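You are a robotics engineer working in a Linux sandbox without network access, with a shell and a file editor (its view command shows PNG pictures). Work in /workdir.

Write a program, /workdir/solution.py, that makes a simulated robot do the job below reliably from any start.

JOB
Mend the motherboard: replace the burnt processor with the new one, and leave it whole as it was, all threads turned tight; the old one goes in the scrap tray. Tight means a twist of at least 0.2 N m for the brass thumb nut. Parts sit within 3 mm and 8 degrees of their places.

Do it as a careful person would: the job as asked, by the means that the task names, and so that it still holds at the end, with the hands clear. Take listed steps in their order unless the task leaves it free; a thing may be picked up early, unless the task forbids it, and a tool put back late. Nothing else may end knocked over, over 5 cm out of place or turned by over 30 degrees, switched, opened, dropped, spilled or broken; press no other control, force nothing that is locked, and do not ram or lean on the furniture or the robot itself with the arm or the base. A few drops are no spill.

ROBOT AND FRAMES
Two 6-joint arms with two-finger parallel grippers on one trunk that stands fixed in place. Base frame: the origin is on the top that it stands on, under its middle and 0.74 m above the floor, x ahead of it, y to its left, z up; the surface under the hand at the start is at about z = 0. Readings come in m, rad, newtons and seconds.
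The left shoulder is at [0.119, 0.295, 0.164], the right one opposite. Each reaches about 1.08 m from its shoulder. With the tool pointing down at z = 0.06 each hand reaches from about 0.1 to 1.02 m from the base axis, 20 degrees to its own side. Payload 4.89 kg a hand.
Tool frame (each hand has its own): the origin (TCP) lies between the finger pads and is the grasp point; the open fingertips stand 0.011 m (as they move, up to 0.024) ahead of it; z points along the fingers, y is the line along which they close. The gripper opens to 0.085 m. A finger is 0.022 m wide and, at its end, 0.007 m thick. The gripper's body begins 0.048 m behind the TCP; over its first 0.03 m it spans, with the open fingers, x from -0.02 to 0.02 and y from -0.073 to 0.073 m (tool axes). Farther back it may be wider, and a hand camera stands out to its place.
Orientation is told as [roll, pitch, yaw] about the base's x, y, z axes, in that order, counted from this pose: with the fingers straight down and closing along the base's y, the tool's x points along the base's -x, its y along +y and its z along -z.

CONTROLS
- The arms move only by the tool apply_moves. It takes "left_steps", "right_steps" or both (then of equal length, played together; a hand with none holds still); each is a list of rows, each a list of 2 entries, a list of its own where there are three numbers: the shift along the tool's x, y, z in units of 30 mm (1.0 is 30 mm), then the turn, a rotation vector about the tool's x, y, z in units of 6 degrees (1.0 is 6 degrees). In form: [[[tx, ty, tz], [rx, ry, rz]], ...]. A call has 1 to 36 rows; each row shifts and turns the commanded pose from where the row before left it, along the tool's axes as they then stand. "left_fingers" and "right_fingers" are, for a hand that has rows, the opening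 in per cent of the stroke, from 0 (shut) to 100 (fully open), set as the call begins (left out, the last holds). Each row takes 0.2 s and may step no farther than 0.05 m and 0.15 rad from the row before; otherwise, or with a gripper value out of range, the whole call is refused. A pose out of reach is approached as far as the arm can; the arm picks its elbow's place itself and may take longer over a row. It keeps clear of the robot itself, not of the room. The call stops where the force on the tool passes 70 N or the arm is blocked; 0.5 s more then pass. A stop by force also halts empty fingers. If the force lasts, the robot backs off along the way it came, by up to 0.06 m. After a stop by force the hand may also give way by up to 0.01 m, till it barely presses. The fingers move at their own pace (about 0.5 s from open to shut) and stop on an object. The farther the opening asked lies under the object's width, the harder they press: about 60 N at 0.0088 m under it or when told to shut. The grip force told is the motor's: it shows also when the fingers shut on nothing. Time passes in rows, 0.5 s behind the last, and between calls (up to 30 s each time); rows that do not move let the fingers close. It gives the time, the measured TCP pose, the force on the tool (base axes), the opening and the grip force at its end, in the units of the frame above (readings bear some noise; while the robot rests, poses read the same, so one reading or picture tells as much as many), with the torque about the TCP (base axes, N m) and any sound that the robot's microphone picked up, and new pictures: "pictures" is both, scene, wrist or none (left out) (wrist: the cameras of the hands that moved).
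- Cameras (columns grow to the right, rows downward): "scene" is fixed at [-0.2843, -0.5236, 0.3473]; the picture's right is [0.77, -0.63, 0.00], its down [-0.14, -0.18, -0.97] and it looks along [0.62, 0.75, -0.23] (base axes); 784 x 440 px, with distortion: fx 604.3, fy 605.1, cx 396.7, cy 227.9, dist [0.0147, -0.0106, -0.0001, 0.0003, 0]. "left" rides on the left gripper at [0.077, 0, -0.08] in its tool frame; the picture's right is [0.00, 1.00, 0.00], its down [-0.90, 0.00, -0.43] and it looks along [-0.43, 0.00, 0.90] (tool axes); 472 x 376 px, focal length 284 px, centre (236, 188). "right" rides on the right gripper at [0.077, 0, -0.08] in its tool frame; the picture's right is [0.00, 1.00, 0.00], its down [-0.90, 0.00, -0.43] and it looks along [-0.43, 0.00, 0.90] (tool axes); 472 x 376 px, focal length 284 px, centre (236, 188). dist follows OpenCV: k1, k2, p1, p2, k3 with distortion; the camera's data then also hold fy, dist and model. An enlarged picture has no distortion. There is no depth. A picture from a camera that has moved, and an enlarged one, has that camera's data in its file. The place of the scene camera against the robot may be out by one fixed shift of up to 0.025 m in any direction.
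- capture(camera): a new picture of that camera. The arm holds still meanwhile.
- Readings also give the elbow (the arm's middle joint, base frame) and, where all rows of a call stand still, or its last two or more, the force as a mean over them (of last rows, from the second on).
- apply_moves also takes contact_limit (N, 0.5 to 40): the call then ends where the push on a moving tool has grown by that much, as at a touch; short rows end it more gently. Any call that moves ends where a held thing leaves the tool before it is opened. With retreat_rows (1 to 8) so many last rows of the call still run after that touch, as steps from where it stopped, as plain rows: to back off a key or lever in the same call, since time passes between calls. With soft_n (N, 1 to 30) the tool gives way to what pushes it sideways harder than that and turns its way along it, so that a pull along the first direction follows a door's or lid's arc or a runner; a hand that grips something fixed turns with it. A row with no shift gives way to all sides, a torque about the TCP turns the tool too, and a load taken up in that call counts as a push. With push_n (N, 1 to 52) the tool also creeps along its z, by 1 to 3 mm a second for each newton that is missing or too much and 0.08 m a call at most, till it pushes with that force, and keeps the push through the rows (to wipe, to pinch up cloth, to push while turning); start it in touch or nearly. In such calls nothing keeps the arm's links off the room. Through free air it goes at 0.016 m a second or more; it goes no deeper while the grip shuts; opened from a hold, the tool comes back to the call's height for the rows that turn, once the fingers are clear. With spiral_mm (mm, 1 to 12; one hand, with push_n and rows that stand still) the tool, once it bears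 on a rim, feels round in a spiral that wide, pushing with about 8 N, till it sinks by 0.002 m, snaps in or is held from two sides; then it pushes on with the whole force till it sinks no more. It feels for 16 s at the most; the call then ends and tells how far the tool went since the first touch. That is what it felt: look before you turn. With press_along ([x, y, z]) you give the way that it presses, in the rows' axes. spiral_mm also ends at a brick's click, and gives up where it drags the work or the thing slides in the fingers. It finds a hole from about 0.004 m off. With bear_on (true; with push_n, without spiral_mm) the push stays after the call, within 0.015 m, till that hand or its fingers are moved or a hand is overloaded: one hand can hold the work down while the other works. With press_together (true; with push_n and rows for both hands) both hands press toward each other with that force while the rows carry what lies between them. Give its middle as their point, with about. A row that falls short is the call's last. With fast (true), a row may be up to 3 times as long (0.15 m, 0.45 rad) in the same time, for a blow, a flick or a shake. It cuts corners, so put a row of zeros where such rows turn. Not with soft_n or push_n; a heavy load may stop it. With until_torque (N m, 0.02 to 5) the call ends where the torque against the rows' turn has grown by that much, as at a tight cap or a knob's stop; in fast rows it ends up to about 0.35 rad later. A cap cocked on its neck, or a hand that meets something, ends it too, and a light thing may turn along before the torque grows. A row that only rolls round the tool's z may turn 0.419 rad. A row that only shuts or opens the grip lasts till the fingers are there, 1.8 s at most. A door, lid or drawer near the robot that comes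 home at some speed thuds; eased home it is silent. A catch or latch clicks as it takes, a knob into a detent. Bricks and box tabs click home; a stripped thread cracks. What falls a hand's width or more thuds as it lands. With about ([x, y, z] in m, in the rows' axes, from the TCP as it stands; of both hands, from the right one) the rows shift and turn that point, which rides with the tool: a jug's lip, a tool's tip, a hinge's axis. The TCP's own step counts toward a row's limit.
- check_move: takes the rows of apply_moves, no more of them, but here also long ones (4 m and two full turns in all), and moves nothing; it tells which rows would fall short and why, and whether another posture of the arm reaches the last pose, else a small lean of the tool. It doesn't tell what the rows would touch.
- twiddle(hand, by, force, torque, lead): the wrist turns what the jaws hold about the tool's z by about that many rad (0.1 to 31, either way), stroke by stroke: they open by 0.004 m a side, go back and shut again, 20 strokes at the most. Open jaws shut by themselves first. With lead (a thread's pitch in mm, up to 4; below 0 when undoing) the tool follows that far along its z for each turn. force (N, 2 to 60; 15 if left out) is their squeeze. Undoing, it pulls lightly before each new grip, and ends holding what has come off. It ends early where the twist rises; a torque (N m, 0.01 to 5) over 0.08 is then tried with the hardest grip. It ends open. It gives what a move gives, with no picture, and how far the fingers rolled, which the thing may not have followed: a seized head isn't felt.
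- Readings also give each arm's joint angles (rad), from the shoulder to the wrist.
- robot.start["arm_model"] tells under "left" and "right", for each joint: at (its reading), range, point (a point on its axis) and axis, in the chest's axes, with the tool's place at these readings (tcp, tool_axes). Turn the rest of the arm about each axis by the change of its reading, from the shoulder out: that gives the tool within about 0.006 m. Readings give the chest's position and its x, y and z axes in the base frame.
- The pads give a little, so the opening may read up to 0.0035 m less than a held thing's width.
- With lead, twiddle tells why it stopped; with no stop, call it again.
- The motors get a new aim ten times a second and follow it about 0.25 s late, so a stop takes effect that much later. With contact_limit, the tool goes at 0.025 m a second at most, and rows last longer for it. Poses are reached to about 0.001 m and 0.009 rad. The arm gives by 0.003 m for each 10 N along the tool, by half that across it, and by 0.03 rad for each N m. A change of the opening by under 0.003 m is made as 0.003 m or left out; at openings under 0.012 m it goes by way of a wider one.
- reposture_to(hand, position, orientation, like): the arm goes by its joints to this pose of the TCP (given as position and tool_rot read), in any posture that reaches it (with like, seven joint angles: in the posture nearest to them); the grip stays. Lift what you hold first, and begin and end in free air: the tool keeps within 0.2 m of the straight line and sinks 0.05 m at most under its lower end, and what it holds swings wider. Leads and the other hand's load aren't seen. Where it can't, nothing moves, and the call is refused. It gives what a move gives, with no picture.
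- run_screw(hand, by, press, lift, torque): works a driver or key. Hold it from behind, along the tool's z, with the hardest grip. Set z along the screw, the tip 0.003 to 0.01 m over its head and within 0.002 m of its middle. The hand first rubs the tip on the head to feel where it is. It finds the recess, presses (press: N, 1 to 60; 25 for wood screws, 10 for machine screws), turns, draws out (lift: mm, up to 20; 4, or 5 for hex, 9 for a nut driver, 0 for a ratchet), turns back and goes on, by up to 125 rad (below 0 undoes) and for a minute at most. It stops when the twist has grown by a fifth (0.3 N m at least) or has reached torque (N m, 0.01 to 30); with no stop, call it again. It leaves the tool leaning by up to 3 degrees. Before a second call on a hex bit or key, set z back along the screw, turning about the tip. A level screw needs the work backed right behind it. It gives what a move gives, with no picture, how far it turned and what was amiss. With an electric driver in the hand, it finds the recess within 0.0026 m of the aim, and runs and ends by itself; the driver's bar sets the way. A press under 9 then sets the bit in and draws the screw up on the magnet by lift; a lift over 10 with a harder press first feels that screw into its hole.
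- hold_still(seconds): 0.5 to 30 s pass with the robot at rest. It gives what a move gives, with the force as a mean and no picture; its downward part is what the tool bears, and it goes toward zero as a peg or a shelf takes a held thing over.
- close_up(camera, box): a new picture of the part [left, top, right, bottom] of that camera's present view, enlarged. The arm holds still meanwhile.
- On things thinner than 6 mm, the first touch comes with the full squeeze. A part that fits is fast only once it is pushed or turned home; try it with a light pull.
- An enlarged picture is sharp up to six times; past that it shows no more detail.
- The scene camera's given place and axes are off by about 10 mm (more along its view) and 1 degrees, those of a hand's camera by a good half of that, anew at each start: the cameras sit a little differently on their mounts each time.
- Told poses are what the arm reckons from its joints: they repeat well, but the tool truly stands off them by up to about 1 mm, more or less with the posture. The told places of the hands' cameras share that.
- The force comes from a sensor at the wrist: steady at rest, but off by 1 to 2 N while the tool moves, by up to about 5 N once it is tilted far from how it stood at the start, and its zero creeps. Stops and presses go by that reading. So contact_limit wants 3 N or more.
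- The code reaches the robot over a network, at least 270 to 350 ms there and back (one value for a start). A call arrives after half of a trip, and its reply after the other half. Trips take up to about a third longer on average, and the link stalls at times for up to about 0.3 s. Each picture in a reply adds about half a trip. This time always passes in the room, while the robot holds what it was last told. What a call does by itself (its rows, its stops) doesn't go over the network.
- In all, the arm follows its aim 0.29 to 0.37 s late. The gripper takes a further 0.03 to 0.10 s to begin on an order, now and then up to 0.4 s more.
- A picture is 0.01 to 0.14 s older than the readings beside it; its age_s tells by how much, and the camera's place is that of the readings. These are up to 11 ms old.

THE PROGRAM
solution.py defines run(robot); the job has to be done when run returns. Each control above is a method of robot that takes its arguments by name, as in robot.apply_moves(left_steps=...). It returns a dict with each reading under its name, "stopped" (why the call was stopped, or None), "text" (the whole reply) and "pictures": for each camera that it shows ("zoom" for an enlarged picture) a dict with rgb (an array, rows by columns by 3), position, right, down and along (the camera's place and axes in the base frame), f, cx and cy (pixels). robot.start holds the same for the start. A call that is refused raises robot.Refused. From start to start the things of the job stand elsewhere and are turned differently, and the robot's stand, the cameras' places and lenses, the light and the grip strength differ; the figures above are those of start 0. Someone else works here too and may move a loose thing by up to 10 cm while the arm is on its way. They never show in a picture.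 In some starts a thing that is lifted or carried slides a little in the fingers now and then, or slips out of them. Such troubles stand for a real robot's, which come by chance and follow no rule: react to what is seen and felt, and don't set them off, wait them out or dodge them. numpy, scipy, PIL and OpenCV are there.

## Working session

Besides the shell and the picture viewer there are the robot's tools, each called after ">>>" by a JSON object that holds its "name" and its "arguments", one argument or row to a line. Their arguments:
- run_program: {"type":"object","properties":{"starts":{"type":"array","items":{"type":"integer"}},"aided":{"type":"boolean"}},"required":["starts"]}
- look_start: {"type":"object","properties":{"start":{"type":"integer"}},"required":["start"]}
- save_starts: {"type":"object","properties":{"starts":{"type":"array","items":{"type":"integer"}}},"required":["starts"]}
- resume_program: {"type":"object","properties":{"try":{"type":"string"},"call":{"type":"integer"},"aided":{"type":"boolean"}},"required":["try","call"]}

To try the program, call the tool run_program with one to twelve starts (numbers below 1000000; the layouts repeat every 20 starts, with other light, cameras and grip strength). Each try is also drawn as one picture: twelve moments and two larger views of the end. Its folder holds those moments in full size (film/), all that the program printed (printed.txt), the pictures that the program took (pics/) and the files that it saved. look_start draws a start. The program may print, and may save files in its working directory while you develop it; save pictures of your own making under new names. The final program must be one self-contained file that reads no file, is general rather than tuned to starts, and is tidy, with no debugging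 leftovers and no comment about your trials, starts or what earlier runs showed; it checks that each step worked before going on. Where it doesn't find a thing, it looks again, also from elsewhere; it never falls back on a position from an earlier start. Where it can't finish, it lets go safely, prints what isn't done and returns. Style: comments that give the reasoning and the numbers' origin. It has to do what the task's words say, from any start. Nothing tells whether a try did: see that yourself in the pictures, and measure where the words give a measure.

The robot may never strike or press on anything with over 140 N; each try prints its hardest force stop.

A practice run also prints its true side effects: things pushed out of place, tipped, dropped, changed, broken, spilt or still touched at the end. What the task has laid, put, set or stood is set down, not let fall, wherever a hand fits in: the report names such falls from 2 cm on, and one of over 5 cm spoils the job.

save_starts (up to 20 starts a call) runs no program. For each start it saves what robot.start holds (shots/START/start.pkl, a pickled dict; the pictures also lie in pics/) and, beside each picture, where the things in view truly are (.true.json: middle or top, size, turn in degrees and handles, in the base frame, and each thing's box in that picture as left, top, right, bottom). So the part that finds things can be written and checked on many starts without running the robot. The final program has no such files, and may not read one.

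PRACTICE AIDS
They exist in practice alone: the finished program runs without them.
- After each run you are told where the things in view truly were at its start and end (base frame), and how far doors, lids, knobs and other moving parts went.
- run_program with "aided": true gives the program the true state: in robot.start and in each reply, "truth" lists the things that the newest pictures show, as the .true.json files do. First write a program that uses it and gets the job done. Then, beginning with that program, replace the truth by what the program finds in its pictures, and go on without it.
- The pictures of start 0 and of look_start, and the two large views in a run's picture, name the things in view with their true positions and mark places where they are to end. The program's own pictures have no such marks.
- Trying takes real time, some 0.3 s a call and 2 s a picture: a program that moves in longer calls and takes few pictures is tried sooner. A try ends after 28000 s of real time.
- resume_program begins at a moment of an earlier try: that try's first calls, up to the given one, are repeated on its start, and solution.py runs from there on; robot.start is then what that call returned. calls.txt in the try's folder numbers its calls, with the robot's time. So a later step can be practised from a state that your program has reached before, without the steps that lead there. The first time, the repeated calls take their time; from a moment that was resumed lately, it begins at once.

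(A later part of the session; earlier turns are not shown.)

```bash
cd /workdir && ls && wc -l src/* && cat dev/build.sh && grep -n "def " src/e_job.py
```

```text
dev
final_v1.py
final_v2.py
final_v3.py
final_v4.py
pics
runs
shots
solution.py
src
src_v1
src_v2
src_v3
src_v4
src_v5
src_v6
src_v7
src_v8
src_v9
start0
survey.py
   110 src/a_geometry.py
   345 src/b_shapes.py
   296 src/c_vision.py
   294 src/d_hand.py
  1085 src/e_job.py
  2130 total
#!/bin/bash
# build.sh [final | extra dev file]
cd /workdir; cat src/[a-z]_*.py > solution.py; [ "$1" = final ] || cat dev/hook.py $1 >> solution.py; python3 -c "import ast;ast.parse(open('solution.py').read())" && wc -l solution.py; python3 -m pyflakes solution.py 2>/dev/null | head
6:    def __init__(self, name, shape, period, body=None):
12:    def middle(self):
15:    def is_upright(self):
22:    def __init__(self, name, shape, period, width, tips, opening, seat_y, seat_z, entry, slack):
36:    def is_seated(self, frame):
57:def is_new(tool, tried):
64:    def __init__(self, robot):
85:    def steps(self):
101:    def survey(self):
131:    def learn_bench_colour(self, views):
142:    def glimpses(self, thing, view, count, way_up=np.eye(4), height=0):
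152:    def spot(self, thing, views):
160:    def calibrate(self):
186:        def unknowns(x):
190:        def misfit(x):
202:    def see(self, thing, guess):
212:    def sight(self, thing, guess):
218:    def views_round(self, place, radius, count):
228:    def inspect(self, thing, place):
242:    def may_lie(self, thing, fit):
256:    def suspects(self, thing, view):
273:    def places_to_search(self, thing, near):
276:        def rank(place):
290:    def locate(self, thing):
310:    def lookouts(self, near, yaw):
320:    def hovers(self, place, height):
334:    def within_reach(self, places):
338:    def relief(self, margin, without=None):
342:    def skin(self, gap=None):
349:    def outside(self, tool, skin):
353:    def intrusions(self, tool, skin):
356:    def safe_heights(self, tools, gap=None):
366:    def bend(self, a, b, inner_reach):
380:    def ways(self, goal, gap):
411:    def straightened(self, tool, gap=None, most=FAR_LEAN):
420:    def travel(self, goal, gap=None):
437:    def back_off(self):
444:    def can_reach(self, tool):
450:    def raised(self, tool):
456:    def usual_grasp(self, part, frame, failed=()):
483:    def close_on(self, width, squeeze=HARD_GRIP):
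488:    def note_grip(self, part):
507:    def reach_for(self, grasp):
521:    def pick(self, part):
542:    def check_grip(self, part):
545:        def is_credible(fit):
565:    def tool_for(self, part, frame):
569:    def lower(self, goal):
574:    def let_go(self, opening):
579:    def set_down(self, part, frame):
591:    def put_away(self, part, rest=None):
606:    def free_place(self, part, rest):
608:        def radius(thing):
611:        def away(place):
638:    def persist(self, part, attempt):
652:    def take_stock(self, part):
661:    def odd_grasps(self, part):
690:    def rests(self, part, grasp):
709:    def set_right(self, part, failed):
735:    def stroke(self, part, aside, pull, yaws):
757:    def topple(self, bar):
767:    def drag_out(self, part, failed):
772:        def crowding(pull):
788:    def take_off(self, part):
789:        def attempt():
802:    def over_nut(self, nut, height):
807:    def reach_round(self, nut, height):
816:    def turn_wrist(self, nut, height, wrist):
825:    def regrip(self, nut, height, wrist, squeeze):
833:    def nut_height(self, nut, guess):
841:    def unscrew(self, nut):
873:    def places_in_tray(self):
883:    def over_tray(self):
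904:    def is_scrapped(self):
910:    def scrap(self):
913:        def attempt():
925:    def check_scrap(self):
931:    def offer(self, part, target):
959:    def push_home(self, part):
966:    def misfit(self, part):
977:    def put_on(self, part):
981:        def attempt():
997:    def screw_on(self, nut):
1026:    def twist_tight(self, nut):
1045:    def tighten(self):
1060:    def withdraw(self):
1074:def run(robot):
```

```bash
cd /workdir && sed -n 1,520p src/e_job.py
```

```text
# ---------------------------------------------------------------------------- the job

class Thing:
    """Something on the bench, and where it is believed to be."""

    def __init__(self, name, shape, period, body=None):
        self.name, self.shape, self.body = name, shape, body or shape
        self.period = period        # the turn after which it looks the same; 0 if it is round
        self.frame = None
        self.doubtful = False       # it may lie anywhere, and any way up

    def middle(self):
        return apply(self.frame, self.shape.middle)

    def is_upright(self):
        return tilt_of(self.frame) < 4 * DEG


class Part(Thing):
    """A thing that is carried. For its seat it is gripped across its x."""

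    def __init__(self, name, shape, period, width, tips, opening, seat_y, seat_z, entry, slack):
        super().__init__(name, shape, period)
        self.width = width * MM
        self.tips = tips * MM           # height of the fingertips over its foot
        self.opening = opening * MM     # of the fingers going down round it
        self.in_board = shift(0, seat_y * MM, seat_z * MM)
        self.entry = entry * MM         # this far over its seat it is clear of studs or guides
        self.slack = slack * MM         # seen higher than this over its seat, it stands on a rim
        self.seat = None
        self.grip = None                # its pose in the tool's frame
        self.gripped_shape = None
        self.height_error = 0.0         # of the camera's measure, where the part is known to sit
        self.wrist_end = WRIST_RANGE    # how far the wrist gets clockwise at its seat

    def is_seated(self, frame):
        return np.linalg.norm((frame - self.seat)[:3, 3]) < 9 * MM


LEANS = np.arange(-40, 71, 10) * DEG        # beyond them the camera or the wrist meets the bench
ANY_YAW = (90, 0, 180, -90, 45, 135, -45, -135)     # degrees, the wrist's easiest first
FAR_LEAN = 38 * DEG                         # leaning more, the tool brings the arm down among things
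Grasp = namedtuple('Grasp', 'tool width opening')

PITCH = 1 * MM              # of the studs' thread
THREAD = 6.2 * MM           # a nut comes free this far over its seat
SNUG = 0.6 * MM             # the nuts wait this far over their seats till both are on
TIGHT = 0.3                 # N m; the job asks for 0.2, and the sensor is good to 0.03
LIGHT_GRIP, HARD_GRIP = 5 * MM, 10 * MM     # asked under the width: about 35 N and 60 N
CARRY_HEIGHT, CARRY_STEP = 12 * MM, 18 * MM     # low and at 0.09 m/s: what slips does not tumble
ROOM = 0.13                 # the camera stands out 0.1 m from the TCP
INNER_REACH = 0.26          # an upright tool gets no nearer than 0.24 m to the arm's axis
SURVEY = ((0.42, -0.52), (0.3, -0.22), (0.28, 0.0))
FURTHER_SURVEY = ((0.3, 0.15), (0.5, -0.2), (0.2, -0.1), (0.35, -0.7))


def is_new(tool, tried):
    """Whether a tool pose differs from all those tried, by 8 degrees or 12 mm."""
    return all(np.abs(tool - other)[:3, :3].max() > 0.14 or np.abs(tool - other)[:3, 3].max() > 12 * MM
               for other in tried)


class Job:
    def __init__(self, robot):
        self.robot = robot
        self.hand, self.idle_hand = Hand(robot, 'right'), Hand(robot, 'left')
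        self.eye = Eye(robot, self.hand)
        self.bench = Bench()
        self.bumps = 0
        half, full = np.pi, 2 * np.pi
        self.board = Thing('board', board_shape(), full, BOARD_BODY)
        self.tray = Thing('scrap tray', tray_shape(), half, TRAY_BODY)
        self.pad = Thing('pad', pad_shape(), half / 2, PAD_BODY)
        # name, shape, period, width, fingertip height, opening, seat y and z, entry height, slack
        self.fan = Part('fan', fan_shape(), half, 55, 1.5, 72, 0, 68, 13, 1.5)
        self.nuts = [Part(f'{name} thumb nut', nut_shape(), 0, 25.6, 2.5, 38, y, 65, 29, 1.5)
                     for name, y in (('first', -STUD_Y), ('second', STUD_Y))]
        self.bar = Part('clamp bar', bar_shape(), half, 14, 3.2, 30, 0, 55.7, 39, 2.5)
        self.sink = Part('heat sink', sink_shape(), half, 50, 12, 66, 0, 31.8, 10, 1.5)
        self.old, self.new = (
            Part(f'{name} processor', processor_shape(*colours), full, 40, -3, 52, 0, 26, 8, 1.2)
            for name, *colours in (('burnt', 'brown', 'olive'), ('new', 'grey', 'green')))
        self.parts = [self.fan, *self.nuts, self.bar, self.sink, self.old, self.new]

    def steps(self):
        """The job as (what it achieves, function, arguments)."""
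        cooler = [self.fan, *self.nuts, self.bar, self.sink]
        steps = [('the board, tray and new processor found', self.survey)]
        steps += [(f'the {part.name} taken off', self.take_off, part) for part in cooler]
        steps += [('the burnt processor laid in the scrap tray', self.scrap)]
        steps += [(f'the {part.name} put on', self.put_on, part)
                  for part in (self.new, self.sink, self.bar)]
        steps += [(f'the {nut.name} screwed on', self.screw_on, nut) for nut in self.nuts]
        steps += [('the thumb nuts turned tight', self.tighten)]
        steps += [('the fan pushed on', self.put_on, self.fan)]
        steps += [('the scrap tray checked', self.check_scrap)]
        return steps

    # ------------------------------------------------------------------------ finding things

    def survey(self):
        """Map the bench from over the leaflet's top, then calibrate the camera on the board."""
        # Parked so, the left arm has its shoulder turned away from the board and its elbow drawn
        # back, and its wrist stays 0.1 m under the wall shelf.
        self.idle_hand.rise(0.42)
        self.idle_hand.move(upright(0.45, 0.2, 0.5, 0))
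        self.hand.rise(0.4)
        views, things = [], (self.board, self.tray, self.pad)
        for k, place in enumerate(SURVEY + FURTHER_SURVEY):
            self.hand.move(upright(*place, 0.4, 90 * DEG), gap=OPEN)
            views.append(self.eye.wide())
            if k + 1 >= len(SURVEY):
                self.learn_bench_colour(views)
                if all([self.spot(thing, views) for thing in things]):
                    break
        else:
            missing = [thing.name for thing in things if thing.frame is None]
            raise Trouble('cannot see the ' + ' or the '.join(missing))
        views += self.calibrate()
        for view in views:
            view.camera = view.told @ self.eye.mount_error
            self.bench.add(view)
        for thing in (self.tray, self.pad):         # once more, with the camera's true place
            thing.frame = find(views[:k + 1], thing.shape, thing.frame, (0.024, 0.024, 0),
                               (0, 0, 5 * DEG), 4 * MM, RESTING, count=1).frame
        self.bench.finish(things)
        for part in self.parts:
            part.seat = part.frame = self.board.frame @ part.in_board
        self.new.frame = self.pad.frame @ shift(z=16 * MM)      # on the pad's pedestal

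    def learn_bench_colour(self, views):
        """The bench is what most of the survey pictures show."""
        if self.eye.bench_chroma is None:
            samples = np.concatenate([chroma(view.rgb[:250:4, ::4]).reshape(-1, 2) for view in views])
            mode = np.median(samples, axis=0)
            for _ in range(5):
                mode = samples[np.linalg.norm(samples - mode, axis=1) < 0.12].mean(0)
            self.eye.bench_chroma = mode
            for view in views:
                view.bench_chroma = mode

    def glimpses(self, thing, view, count, way_up=np.eye(4), height=0):
        """The fits anywhere in a wide view that have the thing's colours."""
        eye, shape = view.camera[:3, 3], thing.shape
        middle = eye + view.camera[:3, 2] * (height - eye[2]) / view.camera[2, 2]
        reach = 0.7 * eye[2]
        swing = thing.period / 2 if abs(way_up[2, 2]) > 0.5 else np.pi
        fits = find_all([view], shape, lying(shape, way_up, middle), (reach, reach, 0), (0, 0, swing),
                        max(shape.radius / 12, 4 * MM), RESTING, count=count)
        return [fit for fit in fits if fit.colour > 0.45]

    def spot(self, thing, views):
        """Find a large thing in the survey views."""
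        if thing.frame is None:
            fits = [fit for view in views for fit in self.glimpses(thing, view, 2) if fit.met > 0.4]
            if fits:
                thing.frame = max(fits, key=merit).frame
        return thing.frame is not None

    def calibrate(self):
        """Find the board and the error of the camera's told place together. Views from four
        sides separate the two, shifted views fix the yaw, near and leaning ones the rest."""
        shape, rough = self.board.shape, self.board.frame
        self.hand.move(upright(rough[0, 3], rough[1, 3], 0.4, 90 * DEG))
        views, sightings = [], []
        for yaw, aside, height, lean in ((90, 0, 0.25, 0), (180, 0.05, 0.19, 0), (180, -0.05, 0.19, 0),
                                         (90, 0, 0.2, 25), (90, 0, 0.125, 0), (0, 0.05, 0.19, 0),
                                         (0, -0.05, 0.19, 0), (-90, 0, 0.2, 0), (-90, 0, 0.125, 0)):
            goal = rough @ upright(0, aside, height, yaw * DEG) @ turn(y=lean * DEG)
            if not self.hand.can_reach(goal):
                continue
            self.hand.move(goal)
            view = self.eye.wide()
            views.append(view)
            fit = find([view], shape, rough, (0.03, 0.03, 0.021), (0, 0, 4 * DEG), 3 * MM, LOOSE, count=2)
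            if fit.met > 0.55:
                seen, pixels, _ = view.outline(shape, fit.frame)
                sightings.append((view, shape.points[seen][::3], pixels[::3]))
                if len(sightings) == 1:
                    rough = shift(*fit.frame[:2, 3]) @ turn(z=yaw_of(fit.frame))
        if len(sightings) < 4:
            raise Trouble('cannot make out the board')
        # The mount is good to about 8 mm and 0.6 degrees; the board lies on the bench, at z = 0.
        spread = np.array([8 * MM] * 3 + [0.6 * DEG] * 3 + [0.03, 0.03, 5 * DEG])

        def unknowns(x):
            x = x * spread
            return twist(x[:6]), shift(*rough[:2, 3] + x[6:8]) @ turn(z=yaw_of(rough) + x[8])

        def misfit(x):
            error, frame = unknowns(x)
            return np.concatenate([x] + [
                (view.project(apply(inv(view.told @ error) @ frame, points)) - pixels).ravel() / 1.5
                for view, points, pixels in sightings])

        solution = np.zeros(9)
        for loss in ('soft_l1', 'cauchy'):      # the second all but ignores a view that was misread
            solution = optimize.least_squares(misfit, solution, loss=loss).x
        self.eye.mount_error, self.board.frame = unknowns(solution)
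        return views

    def see(self, thing, guess):
        """Whether an upright thing lies about there, seen from where the hand is. Notes its pose."""
        view = self.eye.close(thing.shape, guess, 15 * MM)
        fit = find([view], thing.shape, guess, (0.02, 0.02, 0), (0, 0, thing.period / 2),
                   thing.shape.radius / 16 + 0.5 * MM, RESTING)
        if fit.met < 0.55 or merit(fit) < 0.7:
            return False
        thing.frame = fit.frame
        return True

    def sight(self, thing, guess):
        """The same from close above it; for a part, from straight over its grasp."""
        grasp = self.usual_grasp(thing, guess) if isinstance(thing, Part) else None
        hover = self.raised(grasp.tool) if grasp else next(self.hovers(guess[:3, 3], 0.15), None)
        return hover is not None and self.travel(hover, OPEN) and self.see(thing, guess)

    def views_round(self, place, radius, count):
        """Close views of a place from different sides."""
        views, corners = [], place + lattice(*[[-radius, radius]] * 3)
        for hover in self.hovers(place, 0.11):
            if self.travel(hover, OPEN):
                views.append(self.eye.enlarged(corners))
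            if len(views) == count:
                break
        return views

    def inspect(self, thing, place):
        """The believable fits of a thing about there, in any pose. In plain view, true ones come to
        a merit of 1.0 to 1.4 and false ones to 0.75."""
        views = self.views_round(place, thing.shape.radius + 0.02, 3)
        if len(views) < 2:
            return []
        # The bare socket looks like a processor, so a fit that overlaps it has to be the better one.
        socket = refine(views, thing.shape, self.board.frame @ shift(z=SOCKET_FOOT * MM), np.eye(3), RESTING)
        fits = [fit for fit in find_anyhow(views, thing.shape, thing.period, place)
                if merit(fit) > 0.8 and self.may_lie(thing, fit)
                and (merit(fit) > merit(socket) + 0.06 or distance(fit.frame, socket.frame) > 0.03)]
        # Nothing but their colours tells the two processors apart.
        return [fit for fit in fits if fit.colour > 0.3 or thing not in (self.old, self.new)]

    def may_lie(self, thing, fit):
        """Whether the thing would be borne by something there, without being sunk into the bench or
        board, or taken for another part, the socket or (being red) the tray's wall. Loose things may
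        have given way to it, and a very good fit is believed even in the air: somebody may have
        moved a part under it."""
        outside, middle = (apply(fit.frame, points) for points in (thing.shape.skin, thing.shape.middle))
        floor = np.clip(Relief([self.board], -4 * MM).under(outside) - 3 * MM, 0, (PCB_TOP - 1) * MM)
        others = [part.middle() for part in self.parts if part is not thing and not part.doubtful]
        others.append(apply(self.board.frame, [0, 0, SOCKET_FOOT * MM]))
        return ((outside[:, 2] - floor).min() > -2.5 * MM
                and (self.relief(6 * MM, thing).clearance(outside) < 5 * MM or merit(fit) > 1.05)
                and np.linalg.norm(others - middle, axis=1).min() > 6 * MM
                and not (thing is self.bar and middle[2] < Relief([self.tray], 2 * MM).under(middle)))

    def suspects(self, thing, view):
        """Places in a wide view where the thing may lie, on the bench or on something,
        the likeliest first."""
        shape, places = thing.shape, []
        fits = [fit for way_up, height in product(shape.ways_up, (0, 0.025))
                for fit in self.glimpses(thing, view, 4, way_up, height)]
        known = [view.pixels(part.middle()) for part in self.parts      # its twin, if it has one
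                 if part is not thing and part.shape.radius == shape.radius]
        for frame, _, _ in sorted(fits, key=merit, reverse=True):
            middle = apply(frame, shape.middle)
            pixel = view.pixels(middle)
            if (self.bench.room(middle) > -0.02         # the leaflet has pictures of the parts
                    and all(np.linalg.norm(pixel - other) > 0.014 * view.scale(frame) for other in known)):
                known.append(pixel)
                places.append(np.r_[middle[:2], apply(frame, shape.corners())[:, 2].min()])
        return places[:3]

    def places_to_search(self, thing, near):
        """Look over the bench, twice, and give the places where a thing may lie. Suspects within
        near of its last place come before that place, the others after it."""
        def rank(place):
            return 1 if place is last else 2 * (np.linalg.norm((place - last)[:2]) > near)

        last = np.r_[thing.middle()[:2], np.clip(thing.frame[2, 3], 0, 0.03)]
        for yaw in (90, 0):
            tried = []
            for lookout in self.lookouts(last, yaw * DEG):
                there = self.hand.can_reach(lookout) and self.travel(lookout, OPEN)
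                places = self.suspects(thing, self.eye.wide()) if there else []
                for place in sorted(places + [last], key=rank):
                    if all(np.linalg.norm((place - other)[:2]) > 0.018 for other in tried):
                        tried.append(place)
                        yield place

    def locate(self, thing):
        """Make sure of a thing's pose, searching farther and farther if it is not as it was."""
        if not thing.doubtful and thing.is_upright() and self.sight(thing, thing.frame):
            return
        print(f'Looking for the {thing.name}.')
        near = 0.04 if thing.doubtful else np.inf       # what fell lies near; what was moved, anywhere
        thing.doubtful, fits = True, []
        for place in self.places_to_search(thing, near):
            fits += self.inspect(thing, place)
            if any(merit(fit) > 0.95 for fit in fits):      # a poorer one counts only if no better is found
                break
        if not fits:
            raise Trouble(f'cannot find the {thing.name}')
        frame = max(fits, key=merit).frame
        if not thing.period:    # a round thing's x is free: take the level one
            frame = frame @ turn(z=np.arctan2(-frame[2, 0], frame[2, 1]))
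        thing.frame, thing.doubtful = frame, False
        if thing.is_upright() and frame[2, 3] < 2 * MM:
            thing.frame = shift(*frame[:2, 3]) @ turn(z=yaw_of(frame))      # flat on the bench

    def lookouts(self, near, yaw):
        """Poses for wide views of the bench, the nearest first."""
        places = lattice(np.arange(0.1, 0.7, 0.05), np.arange(-0.8, 0.5, 0.05))
        usable = (self.bench.room(places) > ROOM - 0.02) & self.within_reach(places)
        chosen = []
        for place in sorted(places[usable], key=lambda place: np.linalg.norm(place - near[:2])):
            if all(np.linalg.norm(place - other) > 0.14 for other in chosen):
                chosen.append(place)
        return [upright(*place, 0.25, yaw) for place in chosen]

    def hovers(self, place, height):
        """Poses that look at a place from different sides and from that height over it. Beside a tall
        thing the tool has to lean, or else to stay above it."""
        outward = place[:2] - self.hand.base
        over = self.hand.base + outward * max(1, (INNER_REACH + 0.01) / np.linalg.norm(outward))
        for (lean, least), yaw in product(((0, 0), (35, 0), (-25, 0), (0, OVER_LEAFLET + 0.02)),
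                                          (90, -30, 180, -90, 30, 135)):
            hover = upright(*over, place[2], yaw * DEG) @ turn(y=lean * DEG) @ shift(z=-height)
            hover[2, 3] = max(hover[2, 3], least, self.safe_heights([hover], OPEN)[0])
            if self.intrusions(hover, hand_skin(OPEN)).max() <= 0 and self.hand.can_reach(hover):
                yield hover

    # ------------------------------------------------------------------------ getting about

    def within_reach(self, places):
        reach = np.linalg.norm(places[..., :2] - self.hand.base, axis=-1)
        return (reach > INNER_REACH + 0.02) & (reach < 0.75)

    def relief(self, margin, without=None):
        return Relief([thing for thing in (self.board, self.tray, self.pad, *self.parts)
                       if thing not in (without, self.hand.load)], margin)

    def skin(self, gap=None):
        """Points on the outside of the hand and its load, in the tool's frame."""
        part = self.hand.load
        if part:
            return np.r_[hand_skin(self.hand.gap), apply(part.grip, part.shape.skin)]
        return np.r_[hand_skin(self.hand.gap), hand_skin(gap or self.hand.gap)]

    def outside(self, tool, skin):
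        """The points of a hand's skin at a pose, and those of the arm."""
        return apply(tool, skin), self.hand.arm_skin(tool)

    def intrusions(self, tool, skin):
        return np.array([self.bench.intrusion(points) for points in self.outside(tool, skin)])

    def safe_heights(self, tools, gap=None):
        """The lowest TCP heights at which the hand may move sideways through these poses."""
        if self.hand.load:
            relief, clear = self.relief(16 * MM), CARRY_HEIGHT
        else:
            relief, clear = self.relief(26 * MM), 35 * MM
        skin = self.skin(gap)
        return np.array([tool[2, 3] - min(map(relief.clearance, self.outside(tool, skin))) + clear
                         for tool in tools])

    def bend(self, a, b, inner_reach):
        """Where the best way between two places bends. Each centimetre too near to a tall thing or
        to the arm's own axis makes a way count three times longer. A load goes round things
        rather than over them."""
        bends = np.r_[[(a + b) / 2], self.bench.cells[::7, :2]]
        relief, cost = self.relief(30 * MM), 0
        for end in (a, b):
            leg = end + np.linspace(0, 1, 16)[:, None, None] * (bends - end)
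            cramp = (np.maximum(ROOM - self.bench.room(leg), 0)
                     + np.maximum(inner_reach - np.linalg.norm(leg - self.hand.base, axis=2), 0))
            toll = 1 + 300 * cramp + (60 * relief.under(leg) if self.hand.load else 0)
            cost += toll.mean(0) * np.linalg.norm(bends - end, axis=1)
        return bends[cost.argmin()]

    def ways(self, goal, gap):
        """Paths to a pose, round tall things and over low ones, the best first. They differ in
        their bend and in where the tool turns; the last ones go over everything."""
        hand, skin = self.hand, self.skin(gap)
        step = CARRY_STEP if hand.load else ROW_SHIFT
        start, end = hand.tool[:3, 3], goal[:3, 3]
        axes_at, angle = hand.turning(goal)
        if distance(hand.tool, goal) < 4 * MM and angle < 4 * DEG:      # all but straight up or down
            yield hand.line(goal, step)
        allowed = np.maximum(self.intrusions(hand.tool, skin), self.intrusions(goal, skin)) + Bench.CELL
        bends = [self.bend(start[:2], end[:2], reach) for reach in (INNER_REACH, INNER_REACH + 0.1)]
        for lift, bend in product((0, OVER_LEAFLET), (*bends, self.board.frame[:2, 3])):
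            corners = np.repeat([start, [*bend, start[2]], [*end[:2], start[2]]], 2, axis=0)
            first, second = (np.linalg.norm(bend - place[:2]) + 1e-6 for place in (start, end))
            even = first / (first + second)
            for shares in ((0, 0, even, even, 1, 1), (0, 0, 0, 1, 1, 1),
                           (0, 1, 1, 1, 1, 1), (0, 0, 0, 0, 0, 1)):
                way = hand.stations(corners, shares, angle, step)
                tools = [pose(axes_at(share), place) for *place, share in way]
                heights = self.safe_heights(tools, gap) + lift
                heights[[0, -1]] = np.maximum(heights[[0, -1]], [start[2], end[2]])
                # Climb and sink at a slope of 1.5; in a turn the camera goes round at 0.1 m.
                legs = np.diff(way, axis=0, prepend=way[:1]) * [1, 1, 0, 0.1 * angle]
                gone = np.cumsum(np.linalg.norm(legs, axis=1))
                way[:, 2] = (heights - 1.5 * np.abs(gone - gone[:, None])).max(1)
                way = np.r_[way[:1], way, [[*end, 1]]]
                path = hand.through(way[:, :3], way[:, 3], goal, min(1.5 * step, ROW_SHIFT + 2 * MM))
                if all((self.intrusions(tool, skin) <= allowed).all() and not hand.locks(tool)
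                       for tool in path):
                    yield path

    def straightened(self, tool, gap=None, most=FAR_LEAN):
        """A tool that leans more than that is moved and turned upright. Gives the pose for it,
        in a list that is empty if there is no need or no room."""
        if tilt_of(tool @ DOWN) < most:
            return []
        stop = upright(*tool[:3, 3], yaw_of(tool @ DOWN))
        stop[2, 3] = max(stop[2, 3], self.safe_heights([stop], gap)[0])
        return [stop] if self.intrusions(stop, self.skin(gap)).max() <= 0 else []

    def travel(self, goal, gap=None):
        """Go to a pose; an empty hand takes that opening on the way. True if it got there.
        If there is no way, or the arm falls short on it, it tries once more with the tool upright."""
        hand = self.hand
        gap = None if hand.load else gap
        for most in (FAR_LEAN, 5 * DEG):
            stops = [stop for end in (hand.tool, goal) for stop in self.straightened(end, gap, most)]
            for stop in (*stops, goal):
                path = next(filter(hand.can_follow, self.ways(stop, gap)), None)
                arrived = path is not None and hand.follow(path, gap)
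                if path is not None and hand.reply['stopped']:
                    self.back_off()
                    return False
            if arrived:
                return True
        return False

    def back_off(self):
        """The hand has met something that was not known to be there. It must not keep doing so."""
        self.hand.rise(self.hand.tool[2, 3] + 0.05)
        self.bumps += 1
        if self.bumps > 2:
            raise Trouble('something unseen is in the way')

    def can_reach(self, tool):
        """Whether the hand can come down to a pose, with the arm clear of things."""
        hand, arm, over = self.hand, self.hand.arm_skin(tool), self.raised(tool)
        return (not hand.locks(tool) and self.bench.is_free(arm) and self.relief(0.02).clearance(arm) > 0.01
                and hand.can_reach(*self.straightened(over), over, tool))

    def raised(self, tool):
        """The pose over this one from which its surroundings are in good view."""
        return shift(z=0.07) @ tool

    # ------------------------------------------------------------------------ holding things

    def usual_grasp(self, part, frame, failed=()):
        """The grasp of an upright part that suits its seat, or None if there is no way to it.
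        Close to the arm's own base the tool has to lean; that is about the closing line,
        so the pads stay flat."""
        askew = wrap(yaw_of(frame) - yaw_of(part.seat), np.pi) if part.period else 0
        seated, opening = part.is_seated(frame) and abs(askew) < 30 * DEG, part.opening
        if seated:      # only in line with the seat do the fingers pass between its guides
            opening = min(opening + 2 * distance(frame, part.seat) + 0.022 * np.tan(abs(askew)), OPEN)
            frame = shift(*(part.seat - frame)[:2, 3]) @ frame @ turn(z=-askew)
        checks = [(self.relief(margin, part), hand_skin(gap))
                  for margin, gap in ((2 * MM, opening), (0, part.width))]
        if part.period:
            yaws = (90, -90)
        else:
            frame, yaws = shift(*frame[:3, 3]), ANY_YAW
        for lean, yaw in product((0, -15, 15, -24, 24), yaws):
            tool = (frame @ upright(0, 0, part.tips, yaw * DEG) @ turn(y=lean * DEG)
                    @ shift(z=-tip_lead(part.width)))
            if not seated:
                lack = max(0, *(0.7 * MM - relief.clearance(apply(tool, skin)) for relief, skin in checks))
                if lack > 4.5 * MM - min(part.tips, 0) or not self.bench.is_free(apply(tool, checks[0][1])):
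                    continue
                tool = shift(z=lack) @ tool
            if is_new(tool, failed) and self.can_reach(tool):
                return Grasp(tool, part.width, opening)
        return None

    def close_on(self, width, squeeze=HARD_GRIP):
        """Shut the fingers. True if they stop at that width."""
        self.hand.set_gap(max(width - squeeze, 0))
        return -3.2 * MM < self.hand.gap - width < 2 * MM

    def note_grip(self, part):
        """Measure a part that has just been gripped the usual way and still rests. The fingers
        have drawn it to their middle and squared it up."""
        hand = self.hand
        level = turn(z=yaw_of(hand.tool @ DOWN))
        guess = shift(*part.frame[:3, 3]) @ level @ turn(z=-90 * DEG)
        if part.period and abs(wrap(yaw_of(guess) - yaw_of(part.frame))) > 90 * DEG:
            guess = guess @ turn(z=np.pi)
        guess = shift(*-hand.tool[:3, 1] * (inv(hand.tool) @ guess)[1, 3] * [1, 1, 0]) @ guess
        view = self.eye.close(part.shape, guess, 8 * MM)
        fit = find([view], part.shape, guess, (4 * MM, 1.4 * MM, 0), (0, 0, 0), 0.7 * MM, GRIPPED,
                   level[:3, :3])
        if fit.met < 0.45:
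            return False
        part.grip = inv(hand.tool) @ fit.frame
        part.gripped_shape = as_seen(view, part.shape, fit.frame)
        hand.load = part
        return True

    def reach_for(self, grasp):
        """Come down round a part, in the plane of the pads, and shut the fingers on it."""
        hand, across = self.hand, grasp.tool[:3, 1]
        back = shift(*0.025 * (Z - across[2] * across)) @ grasp.tool
        if not self.travel(shift(z=0.01) @ back, grasp.opening):
            return False
        hand.move(back)
        hand.move(grasp.tool, step=5 * MM, contact_limit=5)
        if hand.tool[2, 3] - grasp.tool[2, 3] < 2 * MM and self.close_on(grasp.width):
            return True
        hand.release(grasp.opening)
        hand.move(shift(z=0.01) @ back, step=CARRY_STEP)
        return False
```

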